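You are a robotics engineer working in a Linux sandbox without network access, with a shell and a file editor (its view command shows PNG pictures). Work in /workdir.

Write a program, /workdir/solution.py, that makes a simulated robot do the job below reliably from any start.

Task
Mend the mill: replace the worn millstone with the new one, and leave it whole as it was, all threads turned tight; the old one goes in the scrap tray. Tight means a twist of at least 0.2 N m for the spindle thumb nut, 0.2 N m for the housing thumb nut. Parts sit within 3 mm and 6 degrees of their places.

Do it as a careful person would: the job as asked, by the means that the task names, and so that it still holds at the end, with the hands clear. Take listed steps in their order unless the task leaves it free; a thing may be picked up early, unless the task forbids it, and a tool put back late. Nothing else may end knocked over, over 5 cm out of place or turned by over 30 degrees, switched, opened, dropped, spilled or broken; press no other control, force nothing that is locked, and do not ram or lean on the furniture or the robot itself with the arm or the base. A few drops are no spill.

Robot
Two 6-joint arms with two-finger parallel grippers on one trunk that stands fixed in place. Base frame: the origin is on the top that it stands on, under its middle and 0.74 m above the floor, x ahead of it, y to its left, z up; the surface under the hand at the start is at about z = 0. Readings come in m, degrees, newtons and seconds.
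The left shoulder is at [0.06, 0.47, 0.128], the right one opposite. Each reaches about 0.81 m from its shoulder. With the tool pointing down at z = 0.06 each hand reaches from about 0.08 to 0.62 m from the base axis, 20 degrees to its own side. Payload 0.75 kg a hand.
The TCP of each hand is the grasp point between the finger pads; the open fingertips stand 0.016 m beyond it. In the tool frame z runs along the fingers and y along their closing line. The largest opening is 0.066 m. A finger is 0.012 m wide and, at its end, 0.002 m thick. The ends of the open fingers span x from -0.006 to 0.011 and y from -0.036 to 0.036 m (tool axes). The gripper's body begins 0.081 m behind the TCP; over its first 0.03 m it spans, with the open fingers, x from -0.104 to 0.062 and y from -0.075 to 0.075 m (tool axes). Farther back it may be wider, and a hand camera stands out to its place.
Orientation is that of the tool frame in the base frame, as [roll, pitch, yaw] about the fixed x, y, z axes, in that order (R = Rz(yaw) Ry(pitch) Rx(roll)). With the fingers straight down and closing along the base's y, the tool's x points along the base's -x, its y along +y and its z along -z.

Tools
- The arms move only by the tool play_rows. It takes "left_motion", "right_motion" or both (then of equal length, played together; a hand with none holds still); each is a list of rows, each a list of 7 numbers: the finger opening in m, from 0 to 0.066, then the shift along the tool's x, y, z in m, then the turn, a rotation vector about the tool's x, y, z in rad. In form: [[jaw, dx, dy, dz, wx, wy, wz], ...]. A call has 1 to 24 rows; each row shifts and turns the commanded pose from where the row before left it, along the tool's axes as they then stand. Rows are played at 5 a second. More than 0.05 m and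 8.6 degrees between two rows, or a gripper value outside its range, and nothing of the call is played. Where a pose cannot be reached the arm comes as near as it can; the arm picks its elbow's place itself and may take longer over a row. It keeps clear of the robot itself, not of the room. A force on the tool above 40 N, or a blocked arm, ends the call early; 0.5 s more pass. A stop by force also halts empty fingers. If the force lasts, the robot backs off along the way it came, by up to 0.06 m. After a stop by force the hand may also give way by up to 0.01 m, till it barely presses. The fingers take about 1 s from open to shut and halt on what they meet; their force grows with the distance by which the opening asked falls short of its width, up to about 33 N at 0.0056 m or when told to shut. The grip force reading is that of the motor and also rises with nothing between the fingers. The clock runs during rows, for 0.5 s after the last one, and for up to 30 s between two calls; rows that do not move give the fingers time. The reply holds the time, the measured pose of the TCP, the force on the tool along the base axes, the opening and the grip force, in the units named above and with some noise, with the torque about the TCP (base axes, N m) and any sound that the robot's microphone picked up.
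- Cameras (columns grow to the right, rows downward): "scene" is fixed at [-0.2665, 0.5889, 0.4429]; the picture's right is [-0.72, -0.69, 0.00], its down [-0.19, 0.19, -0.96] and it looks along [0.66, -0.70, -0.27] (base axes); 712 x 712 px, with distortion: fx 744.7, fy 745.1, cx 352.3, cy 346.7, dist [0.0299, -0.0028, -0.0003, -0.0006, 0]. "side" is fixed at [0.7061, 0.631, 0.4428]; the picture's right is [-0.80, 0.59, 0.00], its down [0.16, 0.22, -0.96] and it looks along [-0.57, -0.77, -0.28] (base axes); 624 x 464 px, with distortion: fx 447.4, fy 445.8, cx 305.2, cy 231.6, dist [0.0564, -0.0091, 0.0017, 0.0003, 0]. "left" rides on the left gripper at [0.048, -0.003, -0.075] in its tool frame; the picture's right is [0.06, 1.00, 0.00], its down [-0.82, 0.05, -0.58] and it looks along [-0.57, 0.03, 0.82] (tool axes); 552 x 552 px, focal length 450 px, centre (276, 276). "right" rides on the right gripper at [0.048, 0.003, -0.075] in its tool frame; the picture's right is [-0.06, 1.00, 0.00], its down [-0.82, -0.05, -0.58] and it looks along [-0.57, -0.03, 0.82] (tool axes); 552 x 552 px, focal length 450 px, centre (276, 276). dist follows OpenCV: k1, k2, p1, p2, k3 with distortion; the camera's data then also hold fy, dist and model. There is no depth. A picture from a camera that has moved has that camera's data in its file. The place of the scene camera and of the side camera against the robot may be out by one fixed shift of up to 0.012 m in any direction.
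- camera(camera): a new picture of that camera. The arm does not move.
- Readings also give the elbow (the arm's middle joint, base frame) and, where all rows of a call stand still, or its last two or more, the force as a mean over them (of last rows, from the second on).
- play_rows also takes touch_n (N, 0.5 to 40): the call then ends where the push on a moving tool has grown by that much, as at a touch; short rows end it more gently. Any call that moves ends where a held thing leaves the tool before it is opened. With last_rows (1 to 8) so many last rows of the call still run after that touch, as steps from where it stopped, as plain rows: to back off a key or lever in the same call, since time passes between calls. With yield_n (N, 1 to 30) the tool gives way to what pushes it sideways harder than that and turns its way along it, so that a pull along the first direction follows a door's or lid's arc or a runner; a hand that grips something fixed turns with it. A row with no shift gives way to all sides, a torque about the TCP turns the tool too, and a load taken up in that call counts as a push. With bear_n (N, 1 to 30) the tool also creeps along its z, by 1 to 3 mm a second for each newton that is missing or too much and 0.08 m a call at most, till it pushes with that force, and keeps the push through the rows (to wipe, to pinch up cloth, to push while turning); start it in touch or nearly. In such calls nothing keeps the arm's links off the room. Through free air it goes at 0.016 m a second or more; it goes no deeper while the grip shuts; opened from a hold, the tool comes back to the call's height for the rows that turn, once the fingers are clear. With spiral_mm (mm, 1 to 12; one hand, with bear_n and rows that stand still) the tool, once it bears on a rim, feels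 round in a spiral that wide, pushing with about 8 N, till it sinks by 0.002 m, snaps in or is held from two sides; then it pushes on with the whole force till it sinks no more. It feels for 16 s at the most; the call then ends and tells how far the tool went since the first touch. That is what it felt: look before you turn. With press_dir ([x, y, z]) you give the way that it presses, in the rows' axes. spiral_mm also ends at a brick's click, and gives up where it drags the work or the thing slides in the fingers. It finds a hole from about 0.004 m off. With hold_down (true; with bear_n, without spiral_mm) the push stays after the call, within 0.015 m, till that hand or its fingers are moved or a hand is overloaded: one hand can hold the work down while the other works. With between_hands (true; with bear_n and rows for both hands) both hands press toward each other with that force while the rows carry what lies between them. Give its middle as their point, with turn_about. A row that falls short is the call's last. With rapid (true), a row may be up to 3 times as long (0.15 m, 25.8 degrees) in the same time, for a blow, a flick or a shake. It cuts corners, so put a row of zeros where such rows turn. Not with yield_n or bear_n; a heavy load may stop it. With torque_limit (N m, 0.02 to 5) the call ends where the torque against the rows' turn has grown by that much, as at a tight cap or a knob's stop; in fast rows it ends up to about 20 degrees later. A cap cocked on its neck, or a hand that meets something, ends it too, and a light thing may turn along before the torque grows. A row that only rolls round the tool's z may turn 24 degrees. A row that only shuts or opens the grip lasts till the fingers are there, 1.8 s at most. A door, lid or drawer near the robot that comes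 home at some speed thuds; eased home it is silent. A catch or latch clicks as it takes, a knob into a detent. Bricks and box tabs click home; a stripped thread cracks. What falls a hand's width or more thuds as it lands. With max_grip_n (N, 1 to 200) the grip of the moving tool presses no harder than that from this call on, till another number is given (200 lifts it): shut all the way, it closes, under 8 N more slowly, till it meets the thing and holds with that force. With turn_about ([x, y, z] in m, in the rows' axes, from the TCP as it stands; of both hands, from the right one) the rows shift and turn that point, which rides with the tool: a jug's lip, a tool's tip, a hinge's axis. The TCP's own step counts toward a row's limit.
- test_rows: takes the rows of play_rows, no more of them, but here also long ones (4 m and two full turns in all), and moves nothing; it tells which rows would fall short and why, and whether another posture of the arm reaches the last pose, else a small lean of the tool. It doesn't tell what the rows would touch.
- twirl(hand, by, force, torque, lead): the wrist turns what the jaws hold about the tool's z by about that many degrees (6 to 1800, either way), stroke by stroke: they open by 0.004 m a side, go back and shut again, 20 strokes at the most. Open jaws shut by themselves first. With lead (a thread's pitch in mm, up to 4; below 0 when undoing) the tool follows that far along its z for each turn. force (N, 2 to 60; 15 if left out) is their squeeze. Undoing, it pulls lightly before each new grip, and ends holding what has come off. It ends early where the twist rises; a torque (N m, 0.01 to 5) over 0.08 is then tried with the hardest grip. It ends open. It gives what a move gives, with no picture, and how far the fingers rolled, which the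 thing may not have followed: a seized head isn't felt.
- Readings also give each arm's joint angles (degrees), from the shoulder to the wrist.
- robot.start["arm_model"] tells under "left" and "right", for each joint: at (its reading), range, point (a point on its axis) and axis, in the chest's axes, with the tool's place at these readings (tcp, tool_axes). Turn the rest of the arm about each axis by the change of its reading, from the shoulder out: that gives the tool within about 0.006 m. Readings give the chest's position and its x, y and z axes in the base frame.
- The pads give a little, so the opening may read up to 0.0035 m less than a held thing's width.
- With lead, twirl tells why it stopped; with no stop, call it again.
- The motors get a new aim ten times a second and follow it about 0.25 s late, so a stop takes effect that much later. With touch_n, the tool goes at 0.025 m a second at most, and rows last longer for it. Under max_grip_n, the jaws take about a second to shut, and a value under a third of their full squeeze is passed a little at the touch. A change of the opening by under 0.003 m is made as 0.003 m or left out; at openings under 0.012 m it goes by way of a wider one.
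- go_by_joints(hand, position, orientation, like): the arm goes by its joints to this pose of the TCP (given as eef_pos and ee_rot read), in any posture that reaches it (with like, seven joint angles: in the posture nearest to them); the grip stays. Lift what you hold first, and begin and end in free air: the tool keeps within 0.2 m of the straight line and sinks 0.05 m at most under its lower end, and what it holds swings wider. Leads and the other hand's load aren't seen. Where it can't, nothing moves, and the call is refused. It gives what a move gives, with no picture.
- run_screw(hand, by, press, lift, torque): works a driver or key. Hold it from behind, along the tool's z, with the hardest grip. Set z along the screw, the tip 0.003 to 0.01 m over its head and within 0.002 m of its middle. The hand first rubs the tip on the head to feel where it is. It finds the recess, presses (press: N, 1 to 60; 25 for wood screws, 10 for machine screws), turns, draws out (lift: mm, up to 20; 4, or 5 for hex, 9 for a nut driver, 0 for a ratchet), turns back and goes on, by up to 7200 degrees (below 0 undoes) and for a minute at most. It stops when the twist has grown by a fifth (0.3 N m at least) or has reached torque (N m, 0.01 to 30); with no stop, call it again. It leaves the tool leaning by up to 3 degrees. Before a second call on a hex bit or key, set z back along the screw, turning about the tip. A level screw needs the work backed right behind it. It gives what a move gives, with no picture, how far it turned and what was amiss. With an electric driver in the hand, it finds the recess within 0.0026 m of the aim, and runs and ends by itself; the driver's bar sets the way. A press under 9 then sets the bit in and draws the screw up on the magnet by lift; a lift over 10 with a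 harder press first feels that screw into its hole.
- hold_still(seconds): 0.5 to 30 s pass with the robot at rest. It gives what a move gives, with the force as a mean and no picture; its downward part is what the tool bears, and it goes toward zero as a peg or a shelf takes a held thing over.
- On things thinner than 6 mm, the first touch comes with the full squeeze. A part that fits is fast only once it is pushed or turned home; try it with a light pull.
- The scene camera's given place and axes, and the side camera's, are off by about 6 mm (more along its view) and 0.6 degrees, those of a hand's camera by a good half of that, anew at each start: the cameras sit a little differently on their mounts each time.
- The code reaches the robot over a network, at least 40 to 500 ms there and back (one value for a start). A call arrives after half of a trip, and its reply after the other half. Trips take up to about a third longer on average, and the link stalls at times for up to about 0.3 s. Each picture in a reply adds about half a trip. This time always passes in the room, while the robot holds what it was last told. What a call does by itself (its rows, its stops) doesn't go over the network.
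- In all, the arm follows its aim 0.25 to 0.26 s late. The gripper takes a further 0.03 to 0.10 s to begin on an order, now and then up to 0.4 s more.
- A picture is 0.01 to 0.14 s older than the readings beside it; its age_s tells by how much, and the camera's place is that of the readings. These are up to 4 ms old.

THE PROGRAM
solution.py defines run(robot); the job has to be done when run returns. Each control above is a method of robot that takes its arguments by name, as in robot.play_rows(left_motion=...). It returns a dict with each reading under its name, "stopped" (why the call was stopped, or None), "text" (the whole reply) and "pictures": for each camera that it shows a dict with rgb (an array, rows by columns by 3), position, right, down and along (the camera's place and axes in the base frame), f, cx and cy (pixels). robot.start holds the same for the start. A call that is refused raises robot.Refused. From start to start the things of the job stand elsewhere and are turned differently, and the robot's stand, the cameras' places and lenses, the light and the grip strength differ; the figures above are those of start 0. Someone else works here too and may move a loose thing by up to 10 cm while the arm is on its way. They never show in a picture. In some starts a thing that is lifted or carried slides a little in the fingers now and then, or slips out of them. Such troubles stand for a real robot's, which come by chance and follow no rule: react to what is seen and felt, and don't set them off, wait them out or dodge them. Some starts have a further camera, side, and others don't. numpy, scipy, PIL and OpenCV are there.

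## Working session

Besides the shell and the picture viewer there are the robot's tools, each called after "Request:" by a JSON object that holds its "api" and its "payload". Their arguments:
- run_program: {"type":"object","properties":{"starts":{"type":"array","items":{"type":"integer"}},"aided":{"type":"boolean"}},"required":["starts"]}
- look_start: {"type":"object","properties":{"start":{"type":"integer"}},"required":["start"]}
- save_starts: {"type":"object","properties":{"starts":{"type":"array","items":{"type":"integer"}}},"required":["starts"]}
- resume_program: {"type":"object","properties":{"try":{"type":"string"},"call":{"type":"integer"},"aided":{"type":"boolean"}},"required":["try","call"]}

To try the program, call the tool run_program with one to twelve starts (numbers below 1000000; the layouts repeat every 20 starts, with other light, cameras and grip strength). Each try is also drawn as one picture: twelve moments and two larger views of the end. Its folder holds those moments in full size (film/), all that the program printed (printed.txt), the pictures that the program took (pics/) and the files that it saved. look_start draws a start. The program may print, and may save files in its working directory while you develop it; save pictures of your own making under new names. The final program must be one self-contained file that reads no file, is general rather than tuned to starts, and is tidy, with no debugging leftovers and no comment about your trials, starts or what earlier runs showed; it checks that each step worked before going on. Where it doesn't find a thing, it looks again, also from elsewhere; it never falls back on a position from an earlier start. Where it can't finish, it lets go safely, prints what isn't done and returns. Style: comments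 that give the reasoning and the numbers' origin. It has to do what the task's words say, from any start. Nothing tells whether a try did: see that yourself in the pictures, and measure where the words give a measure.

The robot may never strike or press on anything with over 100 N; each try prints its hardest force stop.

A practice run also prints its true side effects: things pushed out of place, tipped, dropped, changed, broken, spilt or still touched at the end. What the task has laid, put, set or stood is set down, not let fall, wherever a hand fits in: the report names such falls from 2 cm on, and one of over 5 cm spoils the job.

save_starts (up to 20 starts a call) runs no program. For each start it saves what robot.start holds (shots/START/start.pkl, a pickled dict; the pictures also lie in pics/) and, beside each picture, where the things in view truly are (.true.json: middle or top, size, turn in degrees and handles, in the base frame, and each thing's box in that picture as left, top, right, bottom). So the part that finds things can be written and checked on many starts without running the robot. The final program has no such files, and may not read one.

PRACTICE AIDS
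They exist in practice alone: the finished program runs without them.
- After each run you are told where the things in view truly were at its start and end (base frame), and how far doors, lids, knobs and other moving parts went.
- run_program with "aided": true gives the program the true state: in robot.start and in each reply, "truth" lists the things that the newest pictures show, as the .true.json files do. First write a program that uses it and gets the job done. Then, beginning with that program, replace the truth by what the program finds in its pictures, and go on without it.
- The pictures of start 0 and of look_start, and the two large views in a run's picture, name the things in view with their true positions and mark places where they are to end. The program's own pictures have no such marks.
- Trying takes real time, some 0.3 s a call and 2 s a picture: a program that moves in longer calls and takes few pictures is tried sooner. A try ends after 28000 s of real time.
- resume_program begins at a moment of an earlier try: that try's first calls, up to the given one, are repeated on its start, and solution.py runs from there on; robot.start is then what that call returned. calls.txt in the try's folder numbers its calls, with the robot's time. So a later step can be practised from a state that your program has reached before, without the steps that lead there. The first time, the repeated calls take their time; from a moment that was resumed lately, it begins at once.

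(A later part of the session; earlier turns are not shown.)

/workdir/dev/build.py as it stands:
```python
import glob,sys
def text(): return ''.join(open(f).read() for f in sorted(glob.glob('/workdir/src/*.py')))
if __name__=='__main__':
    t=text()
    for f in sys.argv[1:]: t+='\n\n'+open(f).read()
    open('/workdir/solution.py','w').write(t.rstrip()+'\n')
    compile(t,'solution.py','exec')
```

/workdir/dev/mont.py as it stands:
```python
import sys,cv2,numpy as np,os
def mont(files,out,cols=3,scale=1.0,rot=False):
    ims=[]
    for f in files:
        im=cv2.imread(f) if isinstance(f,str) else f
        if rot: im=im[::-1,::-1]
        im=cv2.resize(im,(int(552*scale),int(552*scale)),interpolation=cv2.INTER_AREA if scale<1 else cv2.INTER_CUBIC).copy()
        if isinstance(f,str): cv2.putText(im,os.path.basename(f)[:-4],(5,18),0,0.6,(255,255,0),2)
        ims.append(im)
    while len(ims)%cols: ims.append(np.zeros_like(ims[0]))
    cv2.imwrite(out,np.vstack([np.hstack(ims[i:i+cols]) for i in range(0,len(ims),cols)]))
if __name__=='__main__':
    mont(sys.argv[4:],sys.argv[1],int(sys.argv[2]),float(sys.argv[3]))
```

Request:
{"api": "run_program", "payload": {"starts": [100,101,102,103,104,105,106,107,108,109,110,111]}}

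```text
start 100: the program ran to its end; ended at 982 s after 511 calls; force stops 0; side effects: none; picture: runs/013_start100/film.png
truly, at the start (base frame, m): new millstone middle [0.179, 0.191, 0.024], turned -160.0 degrees; stone housing middle [0.315, 0.065, 0.13], turned -90.0 degrees; mill funnel middle [0.315, 0.065, 0.185], turned -90.0 degrees; spindle thumb nut middle [0.315, 0.065, 0.132], turned -90.0 degrees; housing thumb nut middle [0.315, 0.141, 0.115], turned -90.0 degrees; housing thumb nut middle [0.315, -0.011, 0.115], turned -90.0 degrees; scrap tray top [0.385, -0.165, 0.018], turned -90.0 degrees; flour mill base middle [0.304, 0.065, 0.075], turned -90.0 degrees; mill work board middle [0.325, 0.065, 0.007], turned -90.0 degrees; scrap tray middle [0.385, -0.165, 0.028], turned -90.0 degrees
truly, at the end (base frame, m): new millstone middle [0.315, 0.065, 0.113], turned -155.0 degrees; stone housing middle [0.316, 0.065, 0.13], turned -90.0 degrees; mill funnel middle [0.316, 0.064, 0.185], turned -75.0 degrees; spindle thumb nut middle [0.315, 0.065, 0.132], turned -121.0 degrees; housing thumb nut middle [0.315, 0.141, 0.115], turned -123.0 degrees; housing thumb nut middle [0.315, -0.011, 0.115], turned -129.0 degrees; worn millstone middle [0.385, -0.165, 0.028], turned -111.0 degrees; scrap tray top [0.385, -0.165, 0.018], turned -90.0 degrees; scrap tray middle [0.385, -0.165, 0.028], turned -90.0 degrees; flour mill base middle [0.303, 0.065, 0.075], turned -90.0 degrees
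Trouble: the worn stone has to be gripped anew.
Trouble: the housing is not where it was.
The mill is mended.

start 101: the program ran to its end; ended at 1477 s after 877 calls; force stops 0; side effects: none; picture: runs/013_start101/film.png
truly, at the start (base frame, m): new millstone middle [0.178, 0.249, 0.024], turned -13.0 degrees; stone housing middle [0.315, 0.065, 0.13], turned -90.0 degrees; mill funnel middle [0.315, 0.065, 0.185], turned -90.0 degrees; spindle thumb nut middle [0.315, 0.065, 0.132], turned -90.0 degrees; housing thumb nut middle [0.315, 0.141, 0.115], turned -90.0 degrees; flour mill base middle [0.304, 0.065, 0.075], turned -90.0 degrees; mill work board middle [0.325, 0.065, 0.007], turned -90.0 degrees; scrap tray middle [0.385, -0.165, 0.028], turned -90.0 degrees
truly, at the end (base frame, m): new millstone middle [0.315, 0.064, 0.113], turned -11.0 degrees; stone housing middle [0.316, 0.064, 0.13], turned -90.0 degrees; mill funnel middle [0.414, 0.447, 0.05], turned -26.0 degrees; spindle thumb nut middle [0.315, 0.065, 0.132], turned -117.0 degrees; housing thumb nut middle [0.278, 0.45, 0.024], turned -50.0 degrees; housing thumb nut middle [0.315, -0.011, 0.115], turned -134.0 degrees; worn millstone middle [0.386, -0.163, 0.028], turned -112.0 degrees; scrap tray top [0.386, -0.165, 0.018], turned -90.0 degrees; scrap tray middle [0.386, -0.165, 0.028], turned -90.0 degrees; flour mill base middle [0.304, 0.065, 0.075], turned -90.0 degrees; mill work board middle [0.325, 0.065, 0.007], turned -90.0 degrees
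Trouble: the left housing nut found no way in.
Trouble: the left housing nut found no way in.
Trouble: the left housing nut found no way in.
Trouble: the left housing nut found no way in.
Trouble: the left housing nut found no way in.
Trouble: the left housing nut found no way in.
Not done: put on the left housing nut; put on the funnel

start 102: the program ran to its end; ended at 977 s after 530 calls; force stops 0; side effects: none; picture: runs/013_start102/film.png
truly, at the start (base frame, m): new millstone middle [0.25, 0.251, 0.024], turned 134.0 degrees; stone housing middle [0.315, -0.035, 0.13], turned -90.0 degrees; mill funnel middle [0.315, -0.035, 0.185], turned -90.0 degrees; spindle thumb nut middle [0.315, -0.035, 0.132], turned -90.0 degrees; housing thumb nut middle [0.315, 0.041, 0.115], turned -90.0 degrees; housing thumb nut middle [0.315, -0.111, 0.115], turned -90.0 degrees; scrap tray top [0.385, -0.265, 0.018], turned -90.0 degrees; scrap tray middle [0.385, -0.265, 0.028], turned -90.0 degrees
truly, at the end (base frame, m): new millstone middle [0.316, -0.036, 0.113], turned 119.0 degrees; stone housing middle [0.315, -0.036, 0.13], turned -91.0 degrees; mill funnel middle [0.316, -0.035, 0.185], turned -82.0 degrees; spindle thumb nut middle [0.316, -0.035, 0.132], turned -124.0 degrees; housing thumb nut middle [0.317, 0.041, 0.115], turned -134.0 degrees; housing thumb nut middle [0.315, -0.111, 0.115], turned -137.0 degrees; worn millstone middle [0.386, -0.265, 0.028], turned -117.0 degrees; scrap tray top [0.386, -0.265, 0.018], turned -90.0 degrees; scrap tray middle [0.386, -0.265, 0.028], turned -90.0 degrees
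The mill is mended.

start 103: the program ran to its end; ended at 1128 s after 511 calls; force stops 0; side effects: none; picture: runs/013_start103/film.png
truly, at the start (base frame, m): new millstone middle [0.23, 0.212, 0.024], turned 96.0 degrees; stone housing middle [0.315, -0.035, 0.13], turned -90.0 degrees; mill funnel middle [0.315, -0.035, 0.185], turned -90.0 degrees; spindle thumb nut middle [0.315, -0.035, 0.132], turned -90.0 degrees; housing thumb nut middle [0.315, 0.041, 0.115], turned -90.0 degrees; housing thumb nut middle [0.315, -0.111, 0.115], turned -90.0 degrees; scrap tray top [0.385, -0.265, 0.018], turned -90.0 degrees; scrap tray middle [0.385, -0.265, 0.028], turned -90.0 degrees
truly, at the end (base frame, m): new millstone middle [0.315, -0.036, 0.113], turned 90.0 degrees; stone housing middle [0.315, -0.034, 0.13], turned -90.0 degrees; mill funnel middle [0.315, -0.034, 0.185], turned -104.0 degrees; spindle thumb nut middle [0.315, -0.035, 0.132], turned -125.0 degrees; housing thumb nut middle [0.315, 0.041, 0.115], turned -133.0 degrees; housing thumb nut middle [0.315, -0.111, 0.115], turned -142.0 degrees; worn millstone middle [0.385, -0.266, 0.028], turned -117.0 degrees; scrap tray top [0.385, -0.265, 0.018], turned -90.0 degrees; scrap tray middle [0.385, -0.265, 0.028], turned -90.0 degrees
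The mill is mended.

start 104: the program ran to its end; ended at 1098 s after 567 calls; force stops 0; side effects: none; picture: runs/013_start104/film.png
truly, at the start (base frame, m): new millstone middle [0.226, 0.201, 0.024], turned -178.0 degrees; stone housing middle [0.315, -0.035, 0.13], turned -90.0 degrees; mill funnel middle [0.315, -0.035, 0.185], turned -90.0 degrees; spindle thumb nut middle [0.315, -0.035, 0.132], turned -90.0 degrees; housing thumb nut middle [0.315, 0.041, 0.115], turned -90.0 degrees; housing thumb nut middle [0.315, -0.111, 0.115], turned -90.0 degrees; scrap tray top [0.385, -0.265, 0.018], turned -90.0 degrees; flour mill base middle [0.304, -0.035, 0.075], turned -90.0 degrees; mill work board middle [0.325, -0.035, 0.007], turned -90.0 degrees; scrap tray middle [0.385, -0.265, 0.028], turned -90.0 degrees
truly, at the end (base frame, m): new millstone middle [0.316, -0.035, 0.113], turned 174.0 degrees; stone housing middle [0.316, -0.034, 0.13], turned -90.0 degrees; mill funnel middle [0.316, -0.035, 0.185], turned -86.0 degrees; spindle thumb nut middle [0.315, -0.035, 0.132], turned -125.0 degrees; housing thumb nut middle [0.316, 0.041, 0.115], turned -134.0 degrees; housing thumb nut middle [0.315, -0.111, 0.115], turned -143.0 degrees; worn millstone middle [0.383, -0.263, 0.028], turned -117.0 degrees; scrap tray top [0.385, -0.265, 0.018], turned -90.0 degrees; scrap tray middle [0.385, -0.265, 0.028], turned -90.0 degrees
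The mill is mended.

start 105: the program ran to its end; ended at 925 s after 475 calls; force stops 0; side effects: none; picture: runs/013_start105/film.png
truly, at the start (base frame, m): new millstone middle [0.193, 0.195, 0.024], turned 131.0 degrees; stone housing middle [0.315, -0.035, 0.13], turned -90.0 degrees; mill funnel middle [0.315, -0.035, 0.185], turned -90.0 degrees; spindle thumb nut middle [0.315, -0.035, 0.132], turned -90.0 degrees; housing thumb nut middle [0.315, 0.041, 0.115], turned -90.0 degrees; housing thumb nut middle [0.315, -0.111, 0.115], turned -90.0 degrees; scrap tray top [0.385, -0.265, 0.018], turned -90.0 degrees; flour mill base middle [0.303, -0.035, 0.075], turned -90.0 degrees; scrap tray middle [0.385, -0.265, 0.028], turned -90.0 degrees; mill work board middle [0.325, -0.035, 0.007], turned -90.0 degrees; mill leaflet middle [0.596, -0.14, 0.133], turned -89.0 degrees
truly, at the end (base frame, m): new millstone middle [0.315, -0.035, 0.113], turned 132.0 degrees; stone housing middle [0.315, -0.035, 0.13], turned -90.0 degrees; mill funnel middle [0.315, -0.034, 0.185], turned -85.0 degrees; spindle thumb nut middle [0.315, -0.035, 0.132], turned -120.0 degrees; housing thumb nut middle [0.315, 0.041, 0.115], turned -133.0 degrees; housing thumb nut middle [0.315, -0.111, 0.115], turned -138.0 degrees; worn millstone middle [0.384, -0.264, 0.028], turned -118.0 degrees; scrap tray top [0.386, -0.265, 0.018], turned -90.0 degrees; scrap tray middle [0.386, -0.265, 0.028], turned -90.0 degrees
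The mill is mended.

start 106: the program ran to its end; ended at 935 s after 475 calls; force stops 0; side effects: none; picture: runs/013_start106/film.png
truly, at the start (base frame, m): new millstone middle [0.187, 0.218, 0.024], turned -104.0 degrees; stone housing middle [0.315, 0.065, 0.13], turned -90.0 degrees; mill funnel middle [0.315, 0.065, 0.185], turned -90.0 degrees; spindle thumb nut middle [0.315, 0.065, 0.132], turned -90.0 degrees; housing thumb nut middle [0.315, 0.141, 0.115], turned -90.0 degrees; housing thumb nut middle [0.315, -0.011, 0.115], turned -90.0 degrees; scrap tray top [0.385, -0.165, 0.018], turned -90.0 degrees; flour mill base middle [0.304, 0.065, 0.075], turned -90.0 degrees; mill work board middle [0.325, 0.065, 0.007], turned -90.0 degrees; scrap tray middle [0.385, -0.165, 0.028], turned -90.0 degrees
truly, at the end (base frame, m): new millstone middle [0.315, 0.065, 0.113], turned -99.0 degrees; stone housing middle [0.315, 0.065, 0.13], turned -90.0 degrees; mill funnel middle [0.315, 0.065, 0.185], turned -78.0 degrees; spindle thumb nut middle [0.315, 0.065, 0.132], turned -118.0 degrees; housing thumb nut middle [0.315, 0.141, 0.115], turned -121.0 degrees; housing thumb nut middle [0.315, -0.011, 0.115], turned -125.0 degrees; worn millstone middle [0.385, -0.165, 0.028], turned -112.0 degrees; scrap tray top [0.385, -0.165, 0.018], turned -90.0 degrees; scrap tray middle [0.385, -0.165, 0.028], turned -90.0 degrees; flour mill base middle [0.303, 0.065, 0.075], turned -90.0 degrees
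Trouble: the worn stone has to be gripped anew.
The mill is mended.

start 107: the program ran to its end; ended at 850 s after 441 calls; force stops 0; side effects: none; picture: runs/013_start107/film.png
truly, at the start (base frame, m): new millstone middle [0.247, 0.263, 0.024], turned -138.0 degrees; stone housing middle [0.315, -0.035, 0.13], turned -90.0 degrees; mill funnel middle [0.315, -0.035, 0.185], turned -90.0 degrees; spindle thumb nut middle [0.315, -0.035, 0.132], turned -90.0 degrees; housing thumb nut middle [0.315, 0.041, 0.115], turned -90.0 degrees; housing thumb nut middle [0.315, -0.111, 0.115], turned -90.0 degrees; scrap tray top [0.385, -0.265, 0.018], turned -90.0 degrees; scrap tray middle [0.385, -0.265, 0.028], turned -90.0 degrees
truly, at the end (base frame, m): new millstone middle [0.315, -0.036, 0.113], turned -153.0 degrees; stone housing middle [0.315, -0.035, 0.13], turned -90.0 degrees; mill funnel middle [0.316, -0.035, 0.185], turned -85.0 degrees; spindle thumb nut middle [0.315, -0.035, 0.132], turned -118.0 degrees; housing thumb nut middle [0.315, 0.041, 0.115], turned -130.0 degrees; housing thumb nut middle [0.315, -0.111, 0.115], turned -129.0 degrees; worn millstone middle [0.384, -0.267, 0.028], turned -117.0 degrees; scrap tray top [0.385, -0.265, 0.018], turned -90.0 degrees; scrap tray middle [0.385, -0.265, 0.028], turned -90.0 degrees
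The mill is mended.

start 108: the program ran to its end; ended at 981 s after 502 calls; force stops 0; side effects: none; picture: runs/013_start108/film.png
truly, at the start (base frame, m): new millstone middle [0.231, 0.247, 0.024], turned 178.0 degrees; stone housing middle [0.315, -0.035, 0.13], turned -90.0 degrees; mill funnel middle [0.315, -0.035, 0.185], turned -90.0 degrees; spindle thumb nut middle [0.315, -0.035, 0.132], turned -90.0 degrees; housing thumb nut middle [0.315, 0.041, 0.115], turned -90.0 degrees; housing thumb nut middle [0.315, -0.111, 0.115], turned -90.0 degrees; worn millstone middle [0.315, -0.035, 0.113], turned -90.0 degrees; scrap tray top [0.385, -0.265, 0.018], turned -90.0 degrees; scrap tray middle [0.385, -0.265, 0.028], turned -90.0 degrees
truly, at the end (base frame, m): new millstone middle [0.316, -0.036, 0.113], turned 165.0 degrees; stone housing middle [0.315, -0.036, 0.13], turned -90.0 degrees; mill funnel middle [0.315, -0.035, 0.185], turned -83.0 degrees; spindle thumb nut middle [0.315, -0.035, 0.132], turned -122.0 degrees; housing thumb nut middle [0.315, 0.041, 0.115], turned -139.0 degrees; housing thumb nut middle [0.315, -0.111, 0.115], turned -130.0 degrees; worn millstone middle [0.401, -0.265, 0.028], turned -118.0 degrees; scrap tray top [0.385, -0.265, 0.018], turned -90.0 degrees; scrap tray middle [0.385, -0.265, 0.028], turned -90.0 degrees
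Trouble: the new stone is not where it was.
The mill is mended.

start 109: the program ran to its end; ended at 1017 s after 527 calls; force stops 0; side effects: none; picture: runs/013_start109/film.png
truly, at the start (base frame, m): new millstone middle [0.249, 0.216, 0.024], turned 149.0 degrees; stone housing middle [0.315, 0.065, 0.13], turned -90.0 degrees; mill funnel middle [0.315, 0.065, 0.185], turned -90.0 degrees; spindle thumb nut middle [0.315, 0.065, 0.132], turned -90.0 degrees; housing thumb nut middle [0.315, 0.141, 0.115], turned -90.0 degrees; housing thumb nut middle [0.315, -0.011, 0.115], turned -90.0 degrees; worn millstone middle [0.315, 0.065, 0.113], turned -90.0 degrees; scrap tray top [0.385, -0.165, 0.018], turned -90.0 degrees; flour mill base middle [0.304, 0.065, 0.075], turned -90.0 degrees; mill work board middle [0.325, 0.065, 0.007], turned -90.0 degrees; scrap tray middle [0.385, -0.165, 0.028], turned -90.0 degrees
truly, at the end (base frame, m): new millstone middle [0.315, 0.064, 0.113], turned -166.0 degrees; stone housing middle [0.316, 0.065, 0.13], turned -90.0 degrees; mill funnel middle [0.316, 0.065, 0.185], turned -72.0 degrees; spindle thumb nut middle [0.315, 0.065, 0.132], turned -119.0 degrees; housing thumb nut middle [0.315, 0.141, 0.115], turned -124.0 degrees; housing thumb nut middle [0.315, -0.011, 0.115], turned -133.0 degrees; worn millstone middle [0.384, -0.164, 0.028], turned -111.0 degrees; scrap tray top [0.385, -0.165, 0.018], turned -90.0 degrees; scrap tray middle [0.385, -0.165, 0.028], turned -90.0 degrees; flour mill base middle [0.304, 0.065, 0.075], turned -90.0 degrees
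Trouble: the worn stone has to be gripped anew.
Trouble: the mill is not where it was.
The mill is mended.

start 110: the program ran to its end; ended at 1250 s after 585 calls; force stops 0; side effects: none; picture: runs/013_start110/film.png
truly, at the start (base frame, m): new millstone middle [0.251, 0.243, 0.024], turned -135.0 degrees; stone housing middle [0.315, -0.035, 0.13], turned -90.0 degrees; mill funnel middle [0.315, -0.035, 0.185], turned -90.0 degrees; housing thumb nut middle [0.315, 0.041, 0.115], turned -90.0 degrees; housing thumb nut middle [0.315, -0.111, 0.115], turned -90.0 degrees; scrap tray top [0.385, -0.265, 0.018], turned -90.0 degrees; scrap tray middle [0.385, -0.265, 0.028], turned -90.0 degrees
truly, at the end (base frame, m): new millstone middle [0.314, -0.036, 0.113], turned -150.0 degrees; stone housing middle [0.315, -0.035, 0.13], turned -90.0 degrees; mill funnel middle [0.315, -0.035, 0.185], turned -84.0 degrees; spindle thumb nut middle [0.315, -0.035, 0.132], turned -122.0 degrees; housing thumb nut middle [0.315, 0.041, 0.115], turned -146.0 degrees; housing thumb nut middle [0.315, -0.111, 0.115], turned -135.0 degrees; worn millstone middle [0.384, -0.265, 0.028], turned -118.0 degrees; scrap tray top [0.385, -0.265, 0.018], turned -90.0 degrees; scrap tray middle [0.385, -0.265, 0.028], turned -90.0 degrees
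Trouble: the new stone found no way in.
The mill is mended.

start 111: the program ran to its end; ended at 1072 s after 495 calls; force stops 0; side effects: none; picture: runs/013_start111/film.png
truly, at the start (base frame, m): new millstone middle [0.208, 0.234, 0.024], turned 91.0 degrees; stone housing middle [0.315, 0.065, 0.13], turned -90.0 degrees; mill funnel middle [0.315, 0.065, 0.185], turned -90.0 degrees; spindle thumb nut middle [0.315, 0.065, 0.132], turned -90.0 degrees; housing thumb nut middle [0.315, 0.141, 0.115], turned -90.0 degrees; housing thumb nut middle [0.315, -0.011, 0.115], turned -90.0 degrees; scrap tray top [0.385, -0.165, 0.018], turned -90.0 degrees; flour mill base middle [0.304, 0.065, 0.075], turned -90.0 degrees; mill work board middle [0.325, 0.065, 0.007], turned -90.0 degrees; scrap tray middle [0.385, -0.165, 0.028], turned -90.0 degrees
truly, at the end (base frame, m): new millstone middle [0.314, 0.065, 0.113], turned 90.0 degrees; stone housing middle [0.315, 0.066, 0.13], turned -90.0 degrees; mill funnel middle [0.315, 0.065, 0.185], turned -110.0 degrees; spindle thumb nut middle [0.315, 0.065, 0.132], turned -121.0 degrees; housing thumb nut middle [0.315, 0.141, 0.115], turned -134.0 degrees; housing thumb nut middle [0.315, -0.011, 0.115], turned -124.0 degrees; worn millstone middle [0.385, -0.165, 0.028], turned -111.0 degrees; scrap tray top [0.385, -0.165, 0.018], turned -90.0 degrees; scrap tray middle [0.385, -0.165, 0.028], turned -90.0 degrees; flour mill base middle [0.304, 0.065, 0.075], turned -90.0 degrees
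The mill is mended.
```

```bash
cd /workdir/runs/013_start101 && ls && ls pics | wc -l && ls pics | tail -20 && head -c 1500 calls.txt && cat pics/$(ls pics | grep json | tail -1)
```

```text
calls.txt
film
film.png
pics
printed.txt
solution.py
328
867_left.json
867_left.png
873_left.json
873_left.png
875_left.json
875_left.png
877_left.json
877_left.png
888_left.json
888_left.png
899_left.json
899_left.png
911_left.json
911_left.png
922_left.json
922_left.png
931_left.json
931_left.png
937_left.json
937_left.png
1 4.0 s play_rows
2 4.0 s camera
3 9.9 s play_rows
4 10.0 s camera
5 12.2 s play_rows
6 12.2 s camera
7 16.0 s play_rows
8 16.0 s camera
9 17.7 s play_rows
10 20.7 s play_rows
11 20.8 s camera
12 26.9 s play_rows
13 27.0 s camera
14 29.7 s play_rows
15 29.8 s camera
16 33.7 s play_rows
17 33.8 s camera
18 36.4 s play_rows
19 40.4 s play_rows
20 40.4 s camera
21 42.2 s play_rows
22 42.3 s camera
23 44.3 s play_rows
24 46.9 s play_rows
25 48.0 s play_rows
26 49.4 s play_rows
27 51.2 s play_rows
28 51.2 s camera
29 57.6 s play_rows
30 57.6 s camera
31 59.6 s play_rows
32 62.9 s play_rows
33 63.8 s play_rows
34 65.6 s play_rows
35 65.7 s camera
36 68.9 s play_rows
37 69.0 s camera
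38 70.5 s play_rows
39 70.6 s camera
40 72.0 s play_rows
41 74.8 s play_rows
42 77.3 s play_rows
43 78.5 s play_rows
44 82.3 s play_rows
45 86.0 s play_rows
46 89.8 s play_rows
47 93.6 s play_rows
48 97.5 s play_rows
49 101.3 s play_rows
50 105.1 s play_rows
51 108.8 s play_rows
52 112.6 s play_rows
53 116.4 s play_rows
54 120.2 s play_rows
55 124.0 s play_rows
56 127.8 s play_rows
57 129.2 s play_rows
58 130.5 s play_rows
59 132.1 s play_rows
60 134.1 s play_rows
61 139.1 s play_rows
62 139.1 s camera
63 140.6 s play_rows
64 143.9 s play_rows
65 145.2 s play_rows
66 146.2 s play_rows
67 148.0 s play_rows
68 148.0 s camera
69 152.2 s play_rows
70 152.3 s camera
71 153.9 s play_rows
72 153.9 s camera
73 155.3 s play_rows
74 157.9 s play_rows
75 160.4 s play_rows
76 164.2 s play_rows
77 167.9 s play_rows
{"position": [0.2316, 0.4479, 0.1524], "right": [0.0025, 0.9983, 0.0585], "down": [0.8414, -0.0337, 0.5394], "along": [0.5405, 0.0478, -0.84], "f": 449.9, "cx": 276.0, "cy": 276.0, "age_s": 0.044}
```

```bash
cd /workdir/dev && cat harness.py lib.py show.py
```

```text
"""Development only: logs calls, saves and restores the program's state."""
import pickle,io,time,numpy as np,os
G={}
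def _mk(name): return object.__new__(G[name])
class P(pickle.Pickler):
    def persistent_id(s,o): return 'robot' if isinstance(o,Rob) else None
    def reducer_override(s,o):
        n=type(o).__name__
        if n in G and G[n] is type(o) and not isinstance(o,(type,Exception)) and n in('Arm','Chain','Thing','Piece','Bench','Job'):
            return _mk,(n,),dict(o.__dict__)
        return NotImplemented
class U(pickle.Unpickler):
    def persistent_load(s,p): return s.robot
def dumps(o):
    b=io.BytesIO(); P(b).dump(o); return b.getvalue()
def loads(b,robot=None):
    u=U(io.BytesIO(b)); u.robot=robot; return u.load()
class Rob:
    def __init__(s,robot,g,n=0):
        G.update(g); s.r=robot; s.start=robot.start; s.Refused=robot.Refused; s.n=n; s.f=open('log.pkl','wb'); s.t=open('log.txt','w'); s.truth=robot.start.get('truth'); s.time=robot.start.get('time_s',0); s.t0=time.time()
        s.put('start',{k:v for k,v in robot.start.items()})
    def put(s,tag,o): pickle.dump((s.n,tag,o),s.f); s.f.flush()
    def say(s,*a):
        with np.printoptions(linewidth=220,suppress=True,precision=2): print(f'[{s.n} {s.time:.0f}s r{time.time()-s.t0:.0f}]',*a,file=s.t,flush=True)
    def __getattr__(s,name):
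        f=getattr(s.r,name)
        def call(**kw):
            s.n+=1
            r=f(**kw)
            s.time=r.get('time_s',s.time); s.truth=r.get('truth',s.truth)
            s.put(name,(kw,r))
            if name not in('play_rows','camera') or r.get('stopped') or any(w in r.get('text','').lower() for w in('sound','hear','thud','crack','click')):
                skip=('left_','right_','chest','time_s','left j','right j','truth')
                s.say(name,{k:v for k,v in kw.items() if 'motion' not in k},'|',' / '.join(l for l in r['text'].split('\n') if not l.startswith(skip))[:700])
            return r
        return call
    def snap(s,tag,o):
        open(f'snap_{s.n:04d}_{tag}.pkl','wb').write(dumps(o)); s.say('SNAP',tag)
    def state(s,tag,o): s.put(tag,dumps(o))
def read(d):
    out=[]
    with open(os.path.join(d,'log.pkl'),'rb') as f:
        while True:
            try: out.append(pickle.load(f))
            except EOFError: return out
def load(run,n,R):
    import glob
    d=glob.glob('/workdir/runs/'+run+'*')[0]
    st=[o for k,tag,o in read(d) if tag=='bench' and k==n]
    B=loads(st[-1] if st else open(glob.glob(d+f'/snap_{n:04d}_*')[0],'rb').read(),R)
    R.n=n
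    return B
import sys,pickle,glob,os
sys.path.insert(0,'/workdir/dev')
import build
exec(compile(build.text(),'all','exec'))
from mont import mont
np.set_printoptions(linewidth=200,suppress=True,precision=2)
def draw(view,items,scale=2):
    "items: (pieces,T,others)"
    im=cv2.resize(view.rgb[:,:,::-1],None,fx=scale,fy=scale,interpolation=cv2.INTER_CUBIC)
    for pieces,T,others in items:
        P,N,E,W=view.edges(pieces,T,others)
        if not len(P): continue
        uv=view.pixels(apply(T,P)); at,s=view.crossings(uv,N,E,3); good=((s>0)&(np.abs(at)<1.5)).any(1)
        for p,g in zip(uv,good):
            cv2.circle(im,tuple(int(round(x)) for x in ((p+.5)*scale-.5)*16),int(0.8*scale*16),(255,255,0) if g else (255,0,255),-1,cv2.LINE_AA,4)
    return im
"usage: show.py run scale cols [call numbers]"
from lib import *
import harness
harness.G.update(globals())
def frames(d):
    L=harness.read(d); out=[]; pic=None
    for n,tag,o in L:
        if tag=='camera': h=o[0]['camera']; pic=(n,h,o[1]['pictures'][h],o[1].get('truth'))
        if tag=='bench' and pic: out.append((*pic,o)); pic=None
    return out
def overlay(n,h,pic,truth,st,scale=2):
    B=harness.loads(st); a=B.arms[h=="right"]; v=View(pic); W=inv(a.pose@a.camera)
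    items=[(B.mill(),W,B.around(a))]
    for t in B.things:
        if not t.seated and t.pose is not None: items.append((t.pieces,W@t.place,B.around(a,t)+[(p,W) for p in B.mill()]))
    im=draw(v,items,scale); cv2.putText(im,f'{n} {h}',(8,44),0,1.5,(255,255,0),3); return im
if __name__=='__main__':
    d=glob.glob('/workdir/runs/'+sys.argv[1]+'*')[0]; want=[int(x) for x in sys.argv[4:]]
    mont([overlay(*f) for f in frames(d) if not want or f[0] in want],'/workdir/dev/m.png',int(sys.argv[3]),float(sys.argv[2]))
```

```bash
cd /workdir/runs/013_start101 && ls pics | grep png | sort -n | tr '\n' ' ' | sed 's/.png//g; s/_left/l/g; s/_right/r/g'; cat /workdir/dev/mont.py
```

```text
000l 000r 000_scene 000_side 002l 005l 007l 010l 013r 016r 018r 021r 025l 027l 034l 037l 043l 046l 048l 080l 087l 089r 091r 119r 125r 128l 131l 137l 141l 146l 148l 150l 178l 184l 187r 190r 196r 198r 204r 207l 209l 215l 218l 220l 225l 228l 230l 232l 239l 241l 243l 248l 289l 291l 293l 300l 302l 304l 307l 316l 319l 322r 324r 330r 332r 334r 340r 402r 405l 407l 413l 415l 417l 429l 440l 452l 463l 472l 479l 485l 487l 489l 492r 494r 496r 499l 501l 508l 510l 512l 523l 534l 546l 557l 566l 573l 577l 579l 581l 584r 586r 588r 591l 593l 599l 601l 603l 615l 626l 637l 649l 658l 664l 668l 670l 672l 675r 677r 680r 683l 685l 691l 693l 695l 706l 717l 729l 740l 749l 755l 759l 762l 764l 767r 769r 771r 774l 776l 782l 784l 786l 797l 809l 820l 831l 840l 846l 850l 852l 855l 858r 860r 862r 865l 867l 873l 875l 877l 888l 899l 911l 922l 931l 937l import sys,cv2,numpy as np,os
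def mont(files,out,cols=3,scale=1.0,rot=False):
    ims=[]
    for f in files:
        im=cv2.imread(f) if isinstance(f,str) else f
        if rot: im=im[::-1,::-1]
        im=cv2.resize(im,(int(552*scale),int(552*scale)),interpolation=cv2.INTER_AREA if scale<1 else cv2.INTER_CUBIC).copy()
        if isinstance(f,str): cv2.putText(im,os.path.basename(f)[:-4],(5,18),0,0.6,(255,255,0),2)
        ims.append(im)
    while len(ims)%cols: ims.append(np.zeros_like(ims[0]))
    cv2.imwrite(out,np.vstack([np.hstack(ims[i:i+cols]) for i in range(0,len(ims),cols)]))
if __name__=='__main__':
    mont(sys.argv[4:],sys.argv[1],int(sys.argv[2]),float(sys.argv[3]))
```

```bash
cd /workdir/runs/013_start101/pics && python3 /workdir/dev/mont.py /workdir/dev/m.png 3 0.8 413_left.png 415_left.png 417_left.png 429_left.png 440_left.png 512_left.png
```

```text
(no output)
```

View /workdir/dev/m.png

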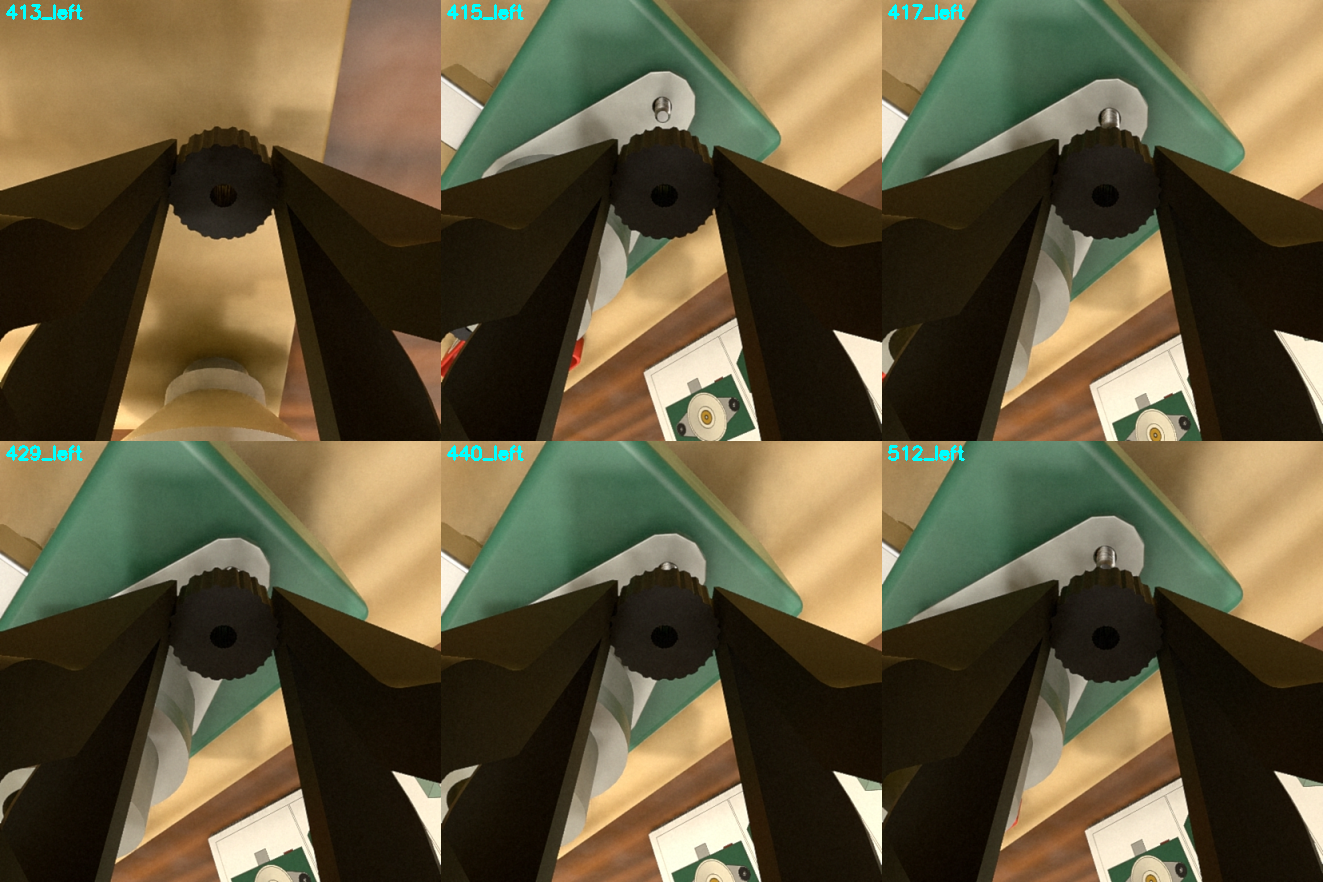

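```bash
cd /workdir && cp solution.py dev/clean_013.py && python3 dev/build.py dev/xd.py
```

```text
(no output)
```

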